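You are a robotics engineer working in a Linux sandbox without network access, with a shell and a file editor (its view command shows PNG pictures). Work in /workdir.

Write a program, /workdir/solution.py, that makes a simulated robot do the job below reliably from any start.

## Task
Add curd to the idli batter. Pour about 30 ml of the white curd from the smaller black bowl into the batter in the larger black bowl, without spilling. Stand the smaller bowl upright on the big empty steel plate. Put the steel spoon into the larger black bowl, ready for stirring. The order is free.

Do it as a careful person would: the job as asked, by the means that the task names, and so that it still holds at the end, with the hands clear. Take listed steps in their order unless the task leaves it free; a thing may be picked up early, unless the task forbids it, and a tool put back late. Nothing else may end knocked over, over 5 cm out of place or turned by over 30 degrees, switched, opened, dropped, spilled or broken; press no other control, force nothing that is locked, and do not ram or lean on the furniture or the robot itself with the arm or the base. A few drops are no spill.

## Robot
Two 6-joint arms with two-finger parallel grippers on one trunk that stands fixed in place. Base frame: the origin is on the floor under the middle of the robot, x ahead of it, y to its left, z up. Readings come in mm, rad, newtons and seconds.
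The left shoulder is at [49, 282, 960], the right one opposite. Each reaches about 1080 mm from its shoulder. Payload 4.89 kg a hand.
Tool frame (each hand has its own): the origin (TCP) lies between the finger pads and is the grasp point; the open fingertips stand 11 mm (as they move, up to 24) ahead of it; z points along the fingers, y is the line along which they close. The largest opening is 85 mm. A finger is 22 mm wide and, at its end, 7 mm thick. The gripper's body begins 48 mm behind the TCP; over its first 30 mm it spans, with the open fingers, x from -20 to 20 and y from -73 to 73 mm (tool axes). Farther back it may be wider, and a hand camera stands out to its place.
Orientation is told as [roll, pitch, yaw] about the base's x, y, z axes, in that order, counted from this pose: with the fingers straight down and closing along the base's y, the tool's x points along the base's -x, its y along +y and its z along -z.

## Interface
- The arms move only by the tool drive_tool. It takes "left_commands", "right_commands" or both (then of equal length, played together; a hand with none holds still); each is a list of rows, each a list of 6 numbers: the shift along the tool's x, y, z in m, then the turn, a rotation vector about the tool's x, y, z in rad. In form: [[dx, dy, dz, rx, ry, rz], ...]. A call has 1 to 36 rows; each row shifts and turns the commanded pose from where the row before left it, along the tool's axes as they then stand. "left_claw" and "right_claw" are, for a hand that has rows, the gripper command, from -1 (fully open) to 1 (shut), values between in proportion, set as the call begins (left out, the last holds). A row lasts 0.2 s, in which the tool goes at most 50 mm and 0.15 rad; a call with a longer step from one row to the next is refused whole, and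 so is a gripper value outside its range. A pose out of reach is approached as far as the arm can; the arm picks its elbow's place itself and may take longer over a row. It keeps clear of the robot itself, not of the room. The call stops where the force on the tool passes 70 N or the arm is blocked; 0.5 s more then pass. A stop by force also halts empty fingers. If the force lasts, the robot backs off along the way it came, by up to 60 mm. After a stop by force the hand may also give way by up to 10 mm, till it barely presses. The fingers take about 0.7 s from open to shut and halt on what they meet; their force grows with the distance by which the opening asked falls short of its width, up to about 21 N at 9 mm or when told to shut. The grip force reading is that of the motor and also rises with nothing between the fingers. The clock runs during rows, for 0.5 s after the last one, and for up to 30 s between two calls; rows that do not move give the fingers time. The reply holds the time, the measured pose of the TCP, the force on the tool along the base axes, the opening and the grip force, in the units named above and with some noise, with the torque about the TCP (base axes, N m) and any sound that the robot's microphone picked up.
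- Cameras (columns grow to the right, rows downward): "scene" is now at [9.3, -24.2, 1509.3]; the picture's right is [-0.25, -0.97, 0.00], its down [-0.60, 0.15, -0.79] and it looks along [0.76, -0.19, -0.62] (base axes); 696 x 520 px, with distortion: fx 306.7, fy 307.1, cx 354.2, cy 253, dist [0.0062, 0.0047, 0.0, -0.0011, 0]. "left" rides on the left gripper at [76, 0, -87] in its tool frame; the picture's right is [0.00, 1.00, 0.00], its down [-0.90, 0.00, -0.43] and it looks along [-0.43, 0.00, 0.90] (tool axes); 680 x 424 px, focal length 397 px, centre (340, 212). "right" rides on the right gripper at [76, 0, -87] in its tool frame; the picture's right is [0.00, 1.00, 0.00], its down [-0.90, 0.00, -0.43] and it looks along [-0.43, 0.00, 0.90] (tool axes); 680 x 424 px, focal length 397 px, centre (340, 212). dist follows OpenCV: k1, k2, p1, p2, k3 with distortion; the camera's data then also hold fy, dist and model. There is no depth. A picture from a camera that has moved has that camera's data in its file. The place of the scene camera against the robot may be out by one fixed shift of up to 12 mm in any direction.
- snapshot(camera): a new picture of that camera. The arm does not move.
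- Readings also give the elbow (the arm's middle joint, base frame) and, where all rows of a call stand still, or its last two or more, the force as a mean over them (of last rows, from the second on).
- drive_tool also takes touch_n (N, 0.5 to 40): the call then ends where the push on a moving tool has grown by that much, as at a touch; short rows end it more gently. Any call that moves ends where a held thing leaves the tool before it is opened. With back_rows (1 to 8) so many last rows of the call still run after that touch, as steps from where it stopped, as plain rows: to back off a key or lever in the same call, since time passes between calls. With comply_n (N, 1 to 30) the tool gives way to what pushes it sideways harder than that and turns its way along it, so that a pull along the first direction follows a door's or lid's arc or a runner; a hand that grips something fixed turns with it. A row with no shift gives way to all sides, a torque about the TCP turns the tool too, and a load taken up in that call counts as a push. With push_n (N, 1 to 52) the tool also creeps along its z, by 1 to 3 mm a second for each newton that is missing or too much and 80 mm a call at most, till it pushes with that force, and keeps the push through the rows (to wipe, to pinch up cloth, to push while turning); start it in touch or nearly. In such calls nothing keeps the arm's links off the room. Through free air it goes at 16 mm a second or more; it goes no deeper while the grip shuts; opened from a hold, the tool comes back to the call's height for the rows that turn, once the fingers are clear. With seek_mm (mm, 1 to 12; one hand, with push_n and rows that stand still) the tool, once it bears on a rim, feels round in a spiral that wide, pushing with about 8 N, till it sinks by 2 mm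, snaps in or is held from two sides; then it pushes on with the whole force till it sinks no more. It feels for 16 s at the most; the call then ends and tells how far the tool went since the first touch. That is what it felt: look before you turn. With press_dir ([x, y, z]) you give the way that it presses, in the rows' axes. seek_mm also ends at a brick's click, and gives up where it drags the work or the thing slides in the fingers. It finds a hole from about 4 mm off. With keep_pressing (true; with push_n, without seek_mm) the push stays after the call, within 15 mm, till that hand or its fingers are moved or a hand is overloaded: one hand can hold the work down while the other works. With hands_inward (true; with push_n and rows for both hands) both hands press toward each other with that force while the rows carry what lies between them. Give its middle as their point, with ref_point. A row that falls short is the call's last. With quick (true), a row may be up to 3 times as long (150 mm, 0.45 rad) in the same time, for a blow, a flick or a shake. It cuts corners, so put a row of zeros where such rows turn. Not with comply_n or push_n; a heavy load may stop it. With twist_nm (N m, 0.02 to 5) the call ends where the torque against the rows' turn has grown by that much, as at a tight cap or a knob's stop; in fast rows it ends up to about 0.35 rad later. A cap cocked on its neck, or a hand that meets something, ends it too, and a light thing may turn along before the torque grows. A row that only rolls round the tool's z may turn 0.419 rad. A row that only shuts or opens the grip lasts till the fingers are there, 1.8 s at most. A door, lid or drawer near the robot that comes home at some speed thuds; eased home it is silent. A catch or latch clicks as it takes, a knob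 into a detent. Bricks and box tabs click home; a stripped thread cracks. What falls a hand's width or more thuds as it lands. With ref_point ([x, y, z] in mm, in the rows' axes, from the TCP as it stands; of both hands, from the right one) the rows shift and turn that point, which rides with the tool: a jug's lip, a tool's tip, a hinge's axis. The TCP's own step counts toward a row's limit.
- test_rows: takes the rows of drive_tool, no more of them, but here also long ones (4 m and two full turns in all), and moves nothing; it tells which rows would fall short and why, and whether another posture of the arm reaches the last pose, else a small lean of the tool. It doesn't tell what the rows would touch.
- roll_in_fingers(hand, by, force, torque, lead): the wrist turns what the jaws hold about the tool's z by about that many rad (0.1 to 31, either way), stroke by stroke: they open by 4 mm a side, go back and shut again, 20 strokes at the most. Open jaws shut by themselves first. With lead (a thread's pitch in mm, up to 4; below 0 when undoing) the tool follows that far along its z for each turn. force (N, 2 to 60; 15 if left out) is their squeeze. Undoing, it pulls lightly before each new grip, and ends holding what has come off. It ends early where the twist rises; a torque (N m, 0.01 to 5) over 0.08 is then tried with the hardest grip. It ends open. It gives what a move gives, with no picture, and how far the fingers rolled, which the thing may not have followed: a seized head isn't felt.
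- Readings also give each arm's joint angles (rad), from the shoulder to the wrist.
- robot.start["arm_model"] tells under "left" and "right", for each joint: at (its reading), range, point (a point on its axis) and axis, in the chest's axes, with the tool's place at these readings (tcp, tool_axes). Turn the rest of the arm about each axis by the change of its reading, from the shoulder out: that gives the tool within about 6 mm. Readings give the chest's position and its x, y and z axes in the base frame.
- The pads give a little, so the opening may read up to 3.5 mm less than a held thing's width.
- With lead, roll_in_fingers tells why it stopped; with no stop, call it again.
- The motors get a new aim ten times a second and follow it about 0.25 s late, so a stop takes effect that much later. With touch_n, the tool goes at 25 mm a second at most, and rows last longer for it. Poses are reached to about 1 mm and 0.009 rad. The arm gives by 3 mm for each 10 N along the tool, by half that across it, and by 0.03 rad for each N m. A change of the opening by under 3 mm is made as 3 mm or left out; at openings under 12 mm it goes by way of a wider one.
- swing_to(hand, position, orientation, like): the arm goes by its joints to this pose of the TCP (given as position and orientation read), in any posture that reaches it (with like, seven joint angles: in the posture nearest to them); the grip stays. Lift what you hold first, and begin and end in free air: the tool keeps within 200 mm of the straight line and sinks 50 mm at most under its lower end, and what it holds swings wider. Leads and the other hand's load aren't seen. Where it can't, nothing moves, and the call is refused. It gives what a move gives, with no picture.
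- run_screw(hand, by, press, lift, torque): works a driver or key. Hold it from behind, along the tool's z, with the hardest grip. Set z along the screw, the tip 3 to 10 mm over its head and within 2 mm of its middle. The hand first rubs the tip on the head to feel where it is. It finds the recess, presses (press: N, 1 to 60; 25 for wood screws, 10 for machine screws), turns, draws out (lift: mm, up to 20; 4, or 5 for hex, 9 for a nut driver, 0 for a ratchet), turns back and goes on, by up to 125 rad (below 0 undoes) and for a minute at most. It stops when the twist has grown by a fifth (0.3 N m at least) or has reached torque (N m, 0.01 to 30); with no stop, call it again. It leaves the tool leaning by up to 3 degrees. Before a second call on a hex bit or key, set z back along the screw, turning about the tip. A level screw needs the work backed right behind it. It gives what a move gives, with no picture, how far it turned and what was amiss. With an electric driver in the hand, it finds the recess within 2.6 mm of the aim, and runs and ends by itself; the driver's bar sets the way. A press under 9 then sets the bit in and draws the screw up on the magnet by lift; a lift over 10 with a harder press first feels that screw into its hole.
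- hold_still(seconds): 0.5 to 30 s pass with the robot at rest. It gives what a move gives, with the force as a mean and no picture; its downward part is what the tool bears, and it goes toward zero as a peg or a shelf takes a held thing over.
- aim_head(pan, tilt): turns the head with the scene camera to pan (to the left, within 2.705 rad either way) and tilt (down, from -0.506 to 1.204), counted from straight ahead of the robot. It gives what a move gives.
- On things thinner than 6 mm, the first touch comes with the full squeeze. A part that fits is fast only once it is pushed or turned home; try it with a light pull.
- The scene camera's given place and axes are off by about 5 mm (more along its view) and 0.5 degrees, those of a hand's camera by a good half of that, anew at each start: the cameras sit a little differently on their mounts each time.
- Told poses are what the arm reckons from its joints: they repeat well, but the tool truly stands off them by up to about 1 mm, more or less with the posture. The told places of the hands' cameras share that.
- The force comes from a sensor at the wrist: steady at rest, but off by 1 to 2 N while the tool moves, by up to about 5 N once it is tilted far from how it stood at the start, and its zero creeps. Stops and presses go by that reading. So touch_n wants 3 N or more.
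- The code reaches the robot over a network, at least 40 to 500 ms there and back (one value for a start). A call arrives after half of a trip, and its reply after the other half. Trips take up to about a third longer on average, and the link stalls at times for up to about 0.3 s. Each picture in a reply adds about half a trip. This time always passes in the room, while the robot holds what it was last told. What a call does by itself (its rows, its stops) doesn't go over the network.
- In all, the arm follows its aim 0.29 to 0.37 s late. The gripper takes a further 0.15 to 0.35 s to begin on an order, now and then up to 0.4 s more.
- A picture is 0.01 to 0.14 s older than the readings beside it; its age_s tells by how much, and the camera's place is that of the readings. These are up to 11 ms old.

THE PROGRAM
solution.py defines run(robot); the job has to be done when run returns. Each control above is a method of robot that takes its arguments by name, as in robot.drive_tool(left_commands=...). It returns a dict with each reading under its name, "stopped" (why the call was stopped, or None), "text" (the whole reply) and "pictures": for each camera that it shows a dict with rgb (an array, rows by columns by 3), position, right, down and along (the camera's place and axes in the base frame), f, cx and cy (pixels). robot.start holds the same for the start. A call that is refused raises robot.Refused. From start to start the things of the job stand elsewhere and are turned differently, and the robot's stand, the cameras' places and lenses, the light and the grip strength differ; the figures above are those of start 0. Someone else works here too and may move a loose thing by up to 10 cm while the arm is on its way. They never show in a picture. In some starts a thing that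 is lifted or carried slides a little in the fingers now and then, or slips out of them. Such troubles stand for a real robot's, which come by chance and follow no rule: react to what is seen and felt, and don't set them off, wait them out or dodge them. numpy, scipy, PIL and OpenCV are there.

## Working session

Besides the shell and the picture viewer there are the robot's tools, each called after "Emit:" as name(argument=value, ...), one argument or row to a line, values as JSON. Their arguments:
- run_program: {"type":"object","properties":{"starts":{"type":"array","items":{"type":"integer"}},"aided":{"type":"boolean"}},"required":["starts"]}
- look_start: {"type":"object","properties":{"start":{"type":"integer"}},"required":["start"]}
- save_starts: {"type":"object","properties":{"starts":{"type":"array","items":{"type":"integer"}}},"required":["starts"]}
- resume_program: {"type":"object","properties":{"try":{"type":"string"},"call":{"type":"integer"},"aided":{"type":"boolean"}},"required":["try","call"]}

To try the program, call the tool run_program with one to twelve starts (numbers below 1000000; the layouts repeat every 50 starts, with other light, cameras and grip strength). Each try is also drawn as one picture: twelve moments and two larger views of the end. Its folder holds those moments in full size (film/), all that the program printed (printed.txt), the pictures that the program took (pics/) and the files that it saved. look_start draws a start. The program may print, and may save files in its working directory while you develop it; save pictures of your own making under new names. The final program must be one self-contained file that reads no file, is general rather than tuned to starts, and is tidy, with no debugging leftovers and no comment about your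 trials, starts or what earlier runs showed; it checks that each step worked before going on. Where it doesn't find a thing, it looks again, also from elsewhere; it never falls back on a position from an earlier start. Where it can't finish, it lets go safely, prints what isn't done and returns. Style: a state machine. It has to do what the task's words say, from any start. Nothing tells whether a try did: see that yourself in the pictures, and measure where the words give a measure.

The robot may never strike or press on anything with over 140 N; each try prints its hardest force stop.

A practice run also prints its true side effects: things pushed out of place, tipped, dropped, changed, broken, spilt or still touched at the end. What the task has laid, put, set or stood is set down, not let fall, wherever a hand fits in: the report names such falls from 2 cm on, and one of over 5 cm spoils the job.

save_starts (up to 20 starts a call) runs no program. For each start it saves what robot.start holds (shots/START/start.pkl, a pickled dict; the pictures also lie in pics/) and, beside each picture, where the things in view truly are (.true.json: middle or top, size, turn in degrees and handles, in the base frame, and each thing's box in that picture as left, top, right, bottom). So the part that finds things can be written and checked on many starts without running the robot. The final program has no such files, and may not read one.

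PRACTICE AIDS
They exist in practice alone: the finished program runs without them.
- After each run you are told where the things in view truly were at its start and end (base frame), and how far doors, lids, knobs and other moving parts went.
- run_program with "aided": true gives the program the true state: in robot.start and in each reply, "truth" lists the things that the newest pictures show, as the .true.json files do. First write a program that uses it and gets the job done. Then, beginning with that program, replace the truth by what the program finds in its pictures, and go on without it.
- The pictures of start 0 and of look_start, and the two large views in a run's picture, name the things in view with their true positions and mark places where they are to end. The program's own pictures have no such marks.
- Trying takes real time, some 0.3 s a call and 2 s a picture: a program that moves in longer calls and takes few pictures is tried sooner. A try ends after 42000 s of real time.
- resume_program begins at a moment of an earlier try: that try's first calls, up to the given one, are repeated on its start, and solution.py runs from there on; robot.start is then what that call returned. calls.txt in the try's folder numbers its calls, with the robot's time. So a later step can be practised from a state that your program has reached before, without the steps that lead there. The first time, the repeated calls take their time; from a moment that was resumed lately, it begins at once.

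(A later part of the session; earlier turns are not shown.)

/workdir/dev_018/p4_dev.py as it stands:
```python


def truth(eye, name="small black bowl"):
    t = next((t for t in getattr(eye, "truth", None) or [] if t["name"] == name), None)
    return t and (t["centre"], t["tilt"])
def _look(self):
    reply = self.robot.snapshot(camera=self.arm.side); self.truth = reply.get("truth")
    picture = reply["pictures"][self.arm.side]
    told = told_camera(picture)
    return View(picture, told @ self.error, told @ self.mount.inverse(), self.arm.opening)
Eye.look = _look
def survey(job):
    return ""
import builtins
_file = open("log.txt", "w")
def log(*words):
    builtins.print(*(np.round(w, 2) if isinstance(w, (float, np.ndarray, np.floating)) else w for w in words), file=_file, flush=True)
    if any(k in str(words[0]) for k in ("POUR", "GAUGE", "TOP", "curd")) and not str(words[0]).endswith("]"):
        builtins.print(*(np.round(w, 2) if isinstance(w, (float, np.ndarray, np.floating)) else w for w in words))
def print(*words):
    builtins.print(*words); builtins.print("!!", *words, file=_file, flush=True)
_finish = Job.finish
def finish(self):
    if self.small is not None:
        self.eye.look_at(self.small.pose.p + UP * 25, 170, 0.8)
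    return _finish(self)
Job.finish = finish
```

Emit:
run_program(
  starts=[5,2,15,16,17,18,19,60],
  aided=true,
)

```text
start 5: the program ran to its end; ended at 181 s after 92 calls; force stops 0; side effects: steel spoon was dropped, not set down; steel spoon was let fall 9 cm into its place; picture: runs/020_start5/film.png
truly, at the start (base frame, mm): small black bowl middle [896.0, 209.0, 890.0], turned -100.0 degrees; large black bowl middle [733.0, 165.0, 894.0], turned 178.0 degrees; large steel plate middle [625.0, -190.0, 880.0], turned -90.0 degrees; steel spoon middle [597.0, 236.0, 872.0], turned -144.0 degrees; long spoon middle [643.0, 364.0, 880.0], turned -142.0 degrees; drink stirrer middle [648.0, 369.0, 884.0], turned 179.0 degrees; long spoon middle [643.0, 418.0, 880.0], turned 152.0 degrees; long spoon middle [648.0, 394.0, 870.0], turned -163.0 degrees; long spoon middle [642.0, 448.0, 880.0], turned 164.0 degrees; long spoon middle [691.0, 369.0, 875.0], turned -21.0 degrees; drink stirrer middle [702.0, 418.0, 898.0], turned 11.0 degrees; long spoon middle [652.0, 433.0, 861.0], turned -161.0 degrees; long spoon middle [692.0, 398.0, 874.0], turned -29.0 degrees; long spoon middle [697.0, 456.0, 880.0], turned 28.0 degrees; green chilli middle [755.0, -86.0, 891.0], turned 83.0 degrees; green chilli middle [752.0, -88.0, 876.0], turned 93.0 degrees
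truly, at the end (base frame, mm): small black bowl middle [626.0, -190.0, 894.0], turned -129.0 degrees; large black bowl middle [733.0, 165.0, 894.0], turned 178.0 degrees; large steel plate middle [625.0, -190.0, 880.0], turned -90.0 degrees; steel spoon middle [702.0, 333.0, 794.0], turned -116.0 degrees; red bowl middle [725.0, 17.0, 888.0], turned -90.0 degrees; green chilli middle [755.0, -86.0, 891.0], turned 83.0 degrees; green chilli middle [763.0, -76.0, 882.0], turned -5.0 degrees; green chilli middle [752.0, -88.0, 876.0], turned 93.0 degrees; green chilli middle [762.0, -98.0, 884.0], turned 176.0 degrees; yellow dish middle [762.0, -89.0, 881.0], turned -90.0 degrees; green chilli middle [776.0, -85.0, 890.0], turned -85.0 degrees; green chilli middle [761.0, -88.0, 876.0], turned 90.0 degrees; green chilli middle [772.0, -89.0, 876.0], turned 90.0 degrees
curd 94.32 94.32 0.0
[58.4] POUR tilt 57.81 runny False 9.85 ([728.0, 207.0, 967.0], 57)
SLID 15.89 12.08 [ 0.64 -0.94  0.52]
About 34 ml of curd have been poured.
curd left 54.94 31.74
TOP VIEW ml 37.32
lay_spoon: the left hand did not get where it should (stopped in row 4 (left hand): the held thing left the tool; the commanded pose is now the measured one)
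TOP VIEW ml 37.17
lay_spoon: the left hand did not get where it should (stopped in row 18 (left hand): the held thing left the tool; the commanded pose is now the measured one)
TOP VIEW ml 37.14
Not done: putting the spoon into the large bowl.

start 2: the program ran to its end; ended at 141 s after 65 calls; force stops 0; side effects: none; picture: runs/020_start2/film.png
truly, at the start (base frame, mm): small black bowl middle [858.0, 278.0, 890.0], turned 54.0 degrees; large black bowl middle [704.0, 252.0, 894.0], turned -98.0 degrees; large steel plate middle [575.0, -140.0, 880.0], turned -90.0 degrees; steel spoon middle [520.0, 165.0, 871.0], turned 14.0 degrees; long spoon middle [593.0, 468.0, 880.0], turned 152.0 degrees; long spoon middle [592.0, 498.0, 880.0], turned 164.0 degrees; long spoon middle [593.0, 414.0, 880.0], turned -142.0 degrees; drink stirrer middle [652.0, 468.0, 898.0], turned 11.0 degrees; drink stirrer middle [598.0, 419.0, 884.0], turned 179.0 degrees; long spoon middle [598.0, 444.0, 870.0], turned -163.0 degrees; long spoon middle [647.0, 507.0, 880.0], turned 28.0 degrees; long spoon middle [602.0, 483.0, 861.0], turned -161.0 degrees; long spoon middle [642.0, 448.0, 874.0], turned -29.0 degrees; long spoon middle [641.0, 419.0, 875.0], turned -21.0 degrees; green chilli middle [705.0, -36.0, 891.0], turned 83.0 degrees; green chilli middle [702.0, -38.0, 876.0], turned 93.0 degrees
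truly, at the end (base frame, mm): small black bowl middle [576.0, -142.0, 894.0], turned 83.0 degrees; large black bowl middle [704.0, 252.0, 894.0], turned -98.0 degrees; large steel plate middle [575.0, -140.0, 880.0], turned -90.0 degrees; steel spoon middle [659.0, 259.0, 914.0], turned -8.0 degrees; long spoon middle [641.0, 419.0, 875.0], turned -21.0 degrees; long spoon middle [593.0, 414.0, 880.0], turned -142.0 degrees; drink stirrer middle [598.0, 419.0, 884.0], turned 179.0 degrees; long spoon middle [642.0, 448.0, 874.0], turned -29.0 degrees; drink stirrer middle [652.0, 468.0, 898.0], turned 11.0 degrees; long spoon middle [598.0, 444.0, 870.0], turned -163.0 degrees; long spoon middle [593.0, 468.0, 880.0], turned 152.0 degrees; red bowl middle [675.0, 67.0, 888.0], turned -90.0 degrees; long spoon middle [647.0, 507.0, 880.0], turned 28.0 degrees; long spoon middle [602.0, 483.0, 861.0], turned -161.0 degrees; long spoon middle [592.0, 498.0, 880.0], turned 164.0 degrees; clay bowl middle [862.0, 79.0, 897.0], turned -90.0 degrees
curd 74.96 74.96 0.0
[62.8] POUR tilt 46.27 runny True 27.42 ([674.0, 290.0, 964.0], 45)
About 28 ml of curd have been poured.
curd left 47.26 6.81
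TOP VIEW ml 14.23

start 15: the program ran to its end; ended at 204 s after 78 calls; force stops 0; side effects: none; picture: runs/020_start15/film.png
truly, at the start (base frame, mm): small black bowl middle [961.0, 209.0, 890.0], turned 7.0 degrees; large black bowl middle [815.0, 213.0, 894.0], turned 180.0 degrees; large steel plate middle [675.0, -140.0, 880.0], turned -90.0 degrees; steel spoon middle [657.0, 270.0, 872.0], turned -42.0 degrees; long spoon middle [693.0, 414.0, 880.0], turned -142.0 degrees; drink stirrer middle [698.0, 419.0, 884.0], turned 179.0 degrees; long spoon middle [693.0, 468.0, 880.0], turned 152.0 degrees; long spoon middle [698.0, 444.0, 870.0], turned -163.0 degrees; long spoon middle [692.0, 498.0, 880.0], turned 164.0 degrees; long spoon middle [741.0, 419.0, 875.0], turned -21.0 degrees; drink stirrer middle [752.0, 468.0, 898.0], turned 11.0 degrees; long spoon middle [702.0, 483.0, 861.0], turned -161.0 degrees; long spoon middle [742.0, 448.0, 874.0], turned -29.0 degrees; long spoon middle [747.0, 506.0, 880.0], turned 28.0 degrees; cutlery caddy middle [720.0, 478.0, 834.0], turned -90.0 degrees; small spoon middle [697.0, 530.0, 823.0], turned -179.0 degrees
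truly, at the end (base frame, mm): small black bowl middle [669.0, -135.0, 894.0], turned -27.0 degrees; large black bowl middle [815.0, 213.0, 894.0], turned 180.0 degrees; large steel plate middle [675.0, -140.0, 880.0], turned -90.0 degrees; steel spoon middle [815.0, 253.0, 911.0], turned -89.0 degrees; long spoon middle [741.0, 419.0, 875.0], turned -21.0 degrees; long spoon middle [742.0, 448.0, 874.0], turned -29.0 degrees; long spoon middle [693.0, 414.0, 880.0], turned -142.0 degrees; drink stirrer middle [752.0, 468.0, 898.0], turned 11.0 degrees; drink stirrer middle [698.0, 419.0, 884.0], turned 179.0 degrees; long spoon middle [698.0, 444.0, 870.0], turned -163.0 degrees; red bowl middle [775.0, 67.0, 888.0], turned -90.0 degrees; long spoon middle [693.0, 468.0, 880.0], turned 152.0 degrees; clay bowl middle [962.0, 79.0, 897.0], turned -90.0 degrees; long spoon middle [702.0, 483.0, 861.0], turned -161.0 degrees; long spoon middle [692.0, 498.0, 880.0], turned 164.0 degrees; pink tumbler middle [985.0, 402.0, 819.0], turned -90.0 degrees
curd 94.64 94.64 0.0
grip_bowl: the fingers did not get the small bowl's wall
curd 94.64 94.63 0.0
SLID 14.91 16.51 [-0.41  0.51  4.28]
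SLID 16.51 16.54 [-1.15  0.37  4.35]
SLID 16.54 16.34 [-1.35  0.03  4.28]
[110.8] POUR tilt 57.63 runny False 9.76 ([802.0, 255.0, 969.0], 55)
About 30 ml of curd have been poured.
curd left 59.52 30.4
TOP VIEW ml 33.09

start 16: the program ran to its end; ended at 141 s after 65 calls; force stops 0; side effects: none; picture: runs/020_start16/film.png
truly, at the start (base frame, mm): small black bowl middle [823.0, 199.0, 890.0], turned -78.0 degrees; large black bowl middle [790.0, 72.0, 894.0], turned -93.0 degrees; large steel plate middle [625.0, -240.0, 880.0], turned -90.0 degrees; steel spoon middle [682.0, 147.0, 872.0], turned -99.0 degrees; long spoon middle [643.0, 314.0, 880.0], turned -142.0 degrees; drink stirrer middle [648.0, 319.0, 884.0], turned 179.0 degrees; long spoon middle [643.0, 368.0, 880.0], turned 152.0 degrees; green chilli middle [755.0, -136.0, 891.0], turned 83.0 degrees; long spoon middle [648.0, 344.0, 870.0], turned -163.0 degrees; long spoon middle [642.0, 398.0, 880.0], turned 164.0 degrees; green chilli middle [762.0, -148.0, 884.0], turned 176.0 degrees; green chilli middle [752.0, -138.0, 876.0], turned 93.0 degrees; green chilli middle [763.0, -126.0, 882.0], turned -5.0 degrees; yellow dish middle [762.0, -139.0, 881.0], turned -90.0 degrees; green chilli middle [776.0, -135.0, 890.0], turned -85.0 degrees; green chilli middle [761.0, -138.0, 876.0], turned 90.0 degrees
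truly, at the end (base frame, mm): small black bowl middle [624.0, -242.0, 894.0], turned -137.0 degrees; large black bowl middle [790.0, 72.0, 894.0], turned -93.0 degrees; large steel plate middle [625.0, -240.0, 880.0], turned -90.0 degrees; steel spoon middle [821.0, 100.0, 910.0], turned -139.0 degrees; clay bowl middle [912.0, -21.0, 897.0], turned -90.0 degrees; red bowl middle [725.0, -33.0, 888.0], turned -90.0 degrees; long spoon middle [691.0, 319.0, 875.0], turned -21.0 degrees; long spoon middle [692.0, 348.0, 874.0], turned -29.0 degrees; long spoon middle [643.0, 314.0, 880.0], turned -142.0 degrees; green chilli middle [776.0, -135.0, 890.0], turned -85.0 degrees; drink stirrer middle [648.0, 319.0, 884.0], turned 179.0 degrees; green chilli middle [755.0, -136.0, 891.0], turned 83.0 degrees; beetroot idli middle [1076.0, -32.0, 910.0]; yellow dish middle [762.0, -139.0, 881.0], turned -90.0 degrees; pink tumbler middle [935.0, 302.0, 819.0], turned -90.0 degrees; beetroot idli middle [1034.0, -92.0, 910.0]
curd 82.8 82.8 0.0
[63.1] POUR tilt 67.02 runny False 8.64 ([791.0, 109.0, 969.0], 66)
About 30 ml of curd have been poured.
curd left 47.08 39.42
TOP VIEW ml 33.0

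start 17: the program ran to its end; ended at 179 s after 80 calls; force stops 0; side effects: none; picture: runs/020_start17/film.png
truly, at the start (base frame, mm): small black bowl middle [862.0, 239.0, 890.0], turned -82.0 degrees; large black bowl middle [700.0, 231.0, 894.0], turned 156.0 degrees; large steel plate middle [575.0, -140.0, 880.0], turned -90.0 degrees; steel spoon middle [512.0, 144.0, 872.0], turned -114.0 degrees; long spoon middle [593.0, 414.0, 880.0], turned -142.0 degrees; drink stirrer middle [598.0, 419.0, 884.0], turned 179.0 degrees; long spoon middle [593.0, 468.0, 880.0], turned 152.0 degrees; long spoon middle [598.0, 444.0, 870.0], turned -163.0 degrees; long spoon middle [592.0, 498.0, 880.0], turned 164.0 degrees; drink stirrer middle [652.0, 468.0, 898.0], turned 11.0 degrees; long spoon middle [641.0, 419.0, 875.0], turned -21.0 degrees; long spoon middle [602.0, 483.0, 861.0], turned -161.0 degrees; long spoon middle [642.0, 448.0, 874.0], turned -29.0 degrees; long spoon middle [647.0, 507.0, 880.0], turned 28.0 degrees
truly, at the end (base frame, mm): small black bowl middle [573.0, -136.0, 894.0], turned -113.0 degrees; large black bowl middle [700.0, 231.0, 894.0], turned 156.0 degrees; large steel plate middle [575.0, -140.0, 880.0], turned -90.0 degrees; steel spoon middle [718.0, 273.0, 914.0], turned -112.0 degrees; long spoon middle [641.0, 419.0, 875.0], turned -21.0 degrees; long spoon middle [642.0, 448.0, 874.0], turned -29.0 degrees; long spoon middle [593.0, 414.0, 880.0], turned -142.0 degrees; drink stirrer middle [652.0, 468.0, 898.0], turned 11.0 degrees; drink stirrer middle [598.0, 419.0, 884.0], turned 179.0 degrees; long spoon middle [598.0, 444.0, 870.0], turned -163.0 degrees; long spoon middle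 [593.0, 468.0, 880.0], turned 152.0 degrees; long spoon middle [647.0, 507.0, 880.0], turned 28.0 degrees; red bowl middle [675.0, 67.0, 888.0], turned -90.0 degrees; clay bowl middle [862.0, 79.0, 897.0], turned -90.0 degrees; long spoon middle [602.0, 483.0, 861.0], turned -161.0 degrees; long spoon middle [592.0, 498.0, 880.0], turned 164.0 degrees
curd 79.81 79.81 0.0
SLID 18.73 18.22 [-0.63  0.35  6.02]
SLID 18.22 18.0 [-1.29  0.51  6.08]
SLID 18.0 18.05 [-1.17  0.67  5.74]
SLID 18.05 15.39 [-1.17 -0.4   2.85]
[62.9] POUR tilt 69.82 runny False 8.47 ([687.0, 267.0, 973.0], 69)
SLID 15.39 16.13 [-1.2  -0.21  4.14]
SLID 16.13 10.01 [-0.23  0.16  2.44]
About 32 ml of curd have been poured.
curd left 42.77 29.2
TOP VIEW ml 14.3
lay_spoon: the left hand did not get where it should (stopped in row 4 (left hand): the held thing left the tool; the commanded pose is now the measured one)
TOP VIEW ml 14.3

start 18: the program ran to its end; ended at 308 s after 126 calls; force stops 0; side effects: none; picture: runs/020_start18/film.png
truly, at the start (base frame, mm): small black bowl middle [835.0, 183.0, 890.0], turned -86.0 degrees; large black bowl middle [714.0, 167.0, 894.0], turned -175.0 degrees; large steel plate middle [575.0, -240.0, 880.0], turned -90.0 degrees; steel spoon middle [539.0, 11.0, 872.0], turned -166.0 degrees; long spoon middle [593.0, 314.0, 880.0], turned -142.0 degrees; long spoon middle [593.0, 368.0, 880.0], turned 152.0 degrees; drink stirrer middle [598.0, 319.0, 884.0], turned 179.0 degrees; long spoon middle [592.0, 398.0, 880.0], turned 164.0 degrees; long spoon middle [598.0, 344.0, 870.0], turned -163.0 degrees; drink stirrer middle [652.0, 368.0, 898.0], turned 11.0 degrees; long spoon middle [602.0, 383.0, 861.0], turned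 -161.0 degrees; long spoon middle [641.0, 319.0, 875.0], turned -21.0 degrees; long spoon middle [642.0, 348.0, 874.0], turned -29.0 degrees; long spoon middle [647.0, 406.0, 880.0], turned 28.0 degrees; small spoon middle [597.0, 430.0, 823.0], turned -179.0 degrees; cutlery caddy middle [620.0, 378.0, 834.0], turned -90.0 degrees
truly, at the end (base frame, mm): small black bowl middle [573.0, -240.0, 894.0], turned -26.0 degrees; large black bowl middle [714.0, 167.0, 894.0], turned -175.0 degrees; large steel plate middle [575.0, -240.0, 880.0], turned -90.0 degrees; steel spoon middle [562.0, -54.0, 872.0], turned -171.0 degrees; red bowl middle [675.0, -33.0, 888.0], turned -90.0 degrees; green chilli middle [705.0, -136.0, 891.0], turned 83.0 degrees; green chilli middle [726.0, -135.0, 890.0], turned -85.0 degrees; yellow dish middle [712.0, -139.0, 881.0], turned -90.0 degrees; clay bowl middle [862.0, -21.0, 897.0], turned -90.0 degrees; oil bowl middle [867.0, -181.0, 900.0], turned 82.0 degrees; long spoon middle [593.0, 314.0, 880.0], turned -142.0 degrees; drink stirrer middle [598.0, 319.0, 884.0], turned 179.0 degrees; long spoon middle [641.0, 319.0, 875.0], turned -21.0 degrees; long spoon middle [598.0, 344.0, 870.0], turned -163.0 degrees; mustard bowl middle [873.0, -304.0, 900.0], turned 38.0 degrees; long spoon middle [642.0, 348.0, 874.0], turned -29.0 degrees
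curd 82.45 82.45 0.0
SLID 17.87 17.32 [ 0.36  0.1  -3.3 ]
SLID 17.32 17.15 [ 0.19  0.7  -3.27]
[59.7] POUR tilt 42.99 runny True 26.05 ([701.0, 211.0, 965.0], 43)
SLID 17.76 17.54 [ 0.56  0.51 -3.01]
About 30 ml of curd have been poured.
curd left 52.24 6.01
TOP VIEW ml 13.42
grip_spoon: the spoon is not under the fingers
TOP VIEW ml 13.48
grip_spoon: the fingertips did not come down on the board beside the handle
TOP VIEW ml 13.58
grip_spoon: the fingertips did not come down on the board beside the handle
TOP VIEW ml 13.57
grip_spoon: the fingertips did not come down on the board beside the handle
TOP VIEW ml 13.26
grip_spoon: the fingertips did not come down on the board beside the handle
TOP VIEW ml 13.6
grip_spoon: the fingertips did not come down on the board beside the handle
TOP VIEW ml 13.66
grip_spoon: the fingertips did not come down on the board beside the handle
Not done: putting the spoon into the large bowl.

start 19: the program ran to its end; ended at 456 s after 198 calls; force stops 0; side effects: none; picture: runs/020_start19/film.png
truly, at the start (base frame, mm): small black bowl middle [913.0, 162.0, 890.0], turned 91.0 degrees; large black bowl middle [790.0, 122.0, 894.0], turned -93.0 degrees; large steel plate middle [625.0, -190.0, 880.0], turned -90.0 degrees; steel spoon middle [607.0, 115.0, 872.0], turned -14.0 degrees; long spoon middle [643.0, 364.0, 880.0], turned -142.0 degrees; drink stirrer middle [648.0, 369.0, 884.0], turned 179.0 degrees; green chilli middle [755.0, -86.0, 891.0], turned 83.0 degrees; long spoon middle [643.0, 418.0, 880.0], turned 152.0 degrees; green chilli middle [762.0, -98.0, 884.0], turned 176.0 degrees; green chilli middle [752.0, -88.0, 876.0], turned 93.0 degrees; long spoon middle [648.0, 394.0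, 870.0], turned -163.0 degrees; green chilli middle [763.0, -76.0, 882.0], turned -5.0 degrees; yellow dish middle [762.0, -89.0, 881.0], turned -90.0 degrees; green chilli middle [761.0, -88.0, 876.0], turned 90.0 degrees; green chilli middle [776.0, -85.0, 890.0], turned -85.0 degrees; long spoon middle [642.0, 448.0, 880.0], turned 164.0 degrees
truly, at the end (base frame, mm): small black bowl middle [618.0, -186.0, 894.0], turned 94.0 degrees; large black bowl middle [790.0, 122.0, 894.0], turned -93.0 degrees; large steel plate middle [625.0, -190.0, 880.0], turned -90.0 degrees; steel spoon middle [658.0, 142.0, 872.0], turned -16.0 degrees; red bowl middle [725.0, 17.0, 888.0], turned -90.0 degrees; long spoon middle [643.0, 364.0, 880.0], turned -142.0 degrees; long spoon middle [691.0, 369.0, 875.0], turned -21.0 degrees; drink stirrer middle [648.0, 369.0, 884.0], turned 179.0 degrees; green chilli middle [755.0, -86.0, 891.0], turned 83.0 degrees; green chilli middle [776.0, -85.0, 890.0], turned -85.0 degrees; long spoon middle [692.0, 398.0, 874.0], turned -29.0 degrees; long spoon middle [648.0, 394.0, 870.0], turned -163.0 degrees; yellow dish middle [762.0, -89.0, 881.0], turned -90.0 degrees; drink stirrer middle [702.0, 418.0, 898.0], turned 11.0 degrees; clay bowl middle [912.0, 29.0, 897.0], turned -90.0 degrees; long spoon middle [643.0, 418.0, 880.0], turned 152.0 degrees
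curd 93.03 93.03 0.0
SLID 15.62 15.97 [ 1.89 -0.27 -5.04]
SLID 15.97 15.78 [ 1.79 -0.32 -5.62]
SLID 15.78 15.22 [ 2.1   0.14 -5.41]
SLID 15.22 14.62 [ 1.39 -0.54 -6.13]
[66.3] POUR tilt 38.68 runny True 26.87 ([801.0, 168.0, 964.0], 38)
SLID 14.62 15.31 [ 1.87 -0.76 -5.57]
SLID 15.31 15.16 [ 2.65 -1.28 -5.77]
About 3 ml of curd have been poured.
curd left 89.58 13.8
TOP VIEW ml -0.06
curd 93.03 89.12 13.85
SLID 22.44 24.43 [ 0.43 -0.94 -3.83]
SLID 24.43 24.25 [ 1.52 -1.54 -3.8 ]
SLID 24.25 24.0 [ 0.9  -1.07 -4.14]
SLID 24.0 23.58 [ 1.59 -0.64 -4.4 ]
[154.7] POUR tilt 38.68 runny True 33.04 ([801.0, 168.0, 962.0], 37)
SLID 23.58 24.21 [ 1.56 -1.45 -3.46]
SLID 24.21 23.52 [ 1.33 -1.05 -4.24]
About 2 ml of curd have been poured.
curd left 91.38 9.46
TOP VIEW ml 0.03
curd 93.03 90.55 9.27
SLID 20.16 21.43 [ 1.91 -0.15 -4.51]
SLID 21.43 20.56 [ 2.28 -0.43 -5.2 ]
SLID 20.56 20.83 [ 2.18 -0.68 -4.69]
SLID 20.83 20.07 [ 1.2  -0.92 -5.26]
[244.2] POUR tilt 40.6 runny True 22.07 ([800.0, 168.0, 963.0], 40)
SLID 20.07 20.7 [ 1.72 -0.95 -4.96]
SLID 20.7 20.07 [ 2.26 -1.01 -5.61]
About 8 ml of curd have been poured.
curd left 85.22 13.74
TOP VIEW ml 0.06
grip_spoon: the spoon is not under the fingers
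TOP VIEW ml 0.04
grip_spoon: the fingertips did not come down on the board beside the handle
TOP VIEW ml 0.04
grip_spoon: the fingertips did not come down on the board beside the handle
TOP VIEW ml 0.09
grip_spoon: the fingertips did not come down on the board beside the handle
TOP VIEW ml 0.03
grip_spoon: the fingertips did not come down on the board beside the handle
TOP VIEW ml -0.0
grip_spoon: the fingertips did not come down on the board beside the handle
TOP VIEW ml 0.03
grip_spoon: the fingertips did not come down on the board beside the handle
Not done: making sure of the amount poured.
Not done: putting the spoon into the large bowl.

start 60: the program ran to its end; ended at 195 s after 86 calls; force stops 0; side effects: none; picture: runs/020_start60/film.png
truly, at the start (base frame, mm): small black bowl middle [835.0, 233.0, 890.0], turned -86.0 degrees; large black bowl middle [696.0, 160.0, 894.0], turned 0.0 degrees; large steel plate middle [575.0, -190.0, 880.0], turned -90.0 degrees; steel spoon middle [565.0, 263.0, 872.0], turned 7.0 degrees; long spoon middle [593.0, 364.0, 880.0], turned -142.0 degrees; drink stirrer middle [598.0, 369.0, 884.0], turned 179.0 degrees; long spoon middle [593.0, 418.0, 880.0], turned 152.0 degrees; long spoon middle [598.0, 394.0, 870.0], turned -163.0 degrees; long spoon middle [592.0, 448.0, 880.0], turned 164.0 degrees; drink stirrer middle [652.0, 418.0, 898.0], turned 11.0 degrees; long spoon middle [641.0, 369.0, 875.0], turned -21.0 degrees; long spoon middle [602.0, 433.0, 861.0], turned -161.0 degrees; long spoon middle [642.0, 398.0, 874.0], turned -29.0 degrees; long spoon middle [647.0, 456.0, 880.0], turned 28.0 degrees
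truly, at the end (base frame, mm): small black bowl middle [576.0, -193.0, 894.0], turned -115.0 degrees; large black bowl middle [696.0, 160.0, 894.0], turned 0.0 degrees; large steel plate middle [575.0, -190.0, 880.0], turned -90.0 degrees; steel spoon middle [656.0, 160.0, 911.0], turned 1.0 degrees; red bowl middle [675.0, 17.0, 888.0], turned -90.0 degrees; long spoon middle [641.0, 369.0, 875.0], turned -21.0 degrees; long spoon middle [593.0, 364.0, 880.0], turned -142.0 degrees; drink stirrer middle [598.0, 369.0, 884.0], turned 179.0 degrees; long spoon middle [642.0, 398.0, 874.0], turned -29.0 degrees; drink stirrer middle [652.0, 418.0, 898.0], turned 11.0 degrees; long spoon middle [598.0, 394.0, 870.0], turned -163.0 degrees; clay bowl middle [862.0, 29.0, 897.0], turned -90.0 degrees; long spoon middle [593.0, 418.0, 880.0], turned 152.0 degrees; green chilli middle [713.0, -76.0, 882.0], turned -5.0 degrees; green chilli middle [726.0, -85.0, 890.0], turned -85.0 degrees; green chilli middle [705.0, -86.0, 891.0], turned 83.0 degrees
curd 86.59 86.59 0.0
SLID 17.37 12.26 [ 0.74 -0.45 -0.33]
SLID 12.26 7.59 [ 0.53  0.12 -0.6 ]
aim: the small bowl has slid toward the fingertips
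curd 86.59 86.59 0.0
SLID 16.88 11.71 [ 0.62 -0.87 -0.94]
[114.6] POUR tilt 63.56 runny False 10.08 ([682.0, 197.0, 967.0], 63)
About 31 ml of curd have been poured.
curd left 50.36 33.24
TOP VIEW ml 33.24
```

```bash
cd /workdir; ls; ls runs | tail -20; wc -l dev/p*.py; cat dev/mk.sh
```

```text
dev
dev_018
l.txt
log.txt
m.png
pics
runs
shots
solution.py
start0
summ.py
018_start10
018_start4
018_start5
018_start7
018_start8
018_start9
019_start11
019_start12
019_start13
019_start14
019_start7
019_start8
020_start15
020_start16
020_start17
020_start18
020_start19
020_start2
020_start5
020_start60
  552 dev/p1_vision.py
  211 dev/p2_arm.py
  609 dev/p3_job.py
   44 dev/p4_dev.py
   21 dev/prof.py
 1437 total
cd /workdir; cat dev/p1_vision.py dev/p2_arm.py dev/p3_job.py dev/p4_dev.py > solution.py; python -c "import ast;ast.parse(open('solution.py').read())"; date
```

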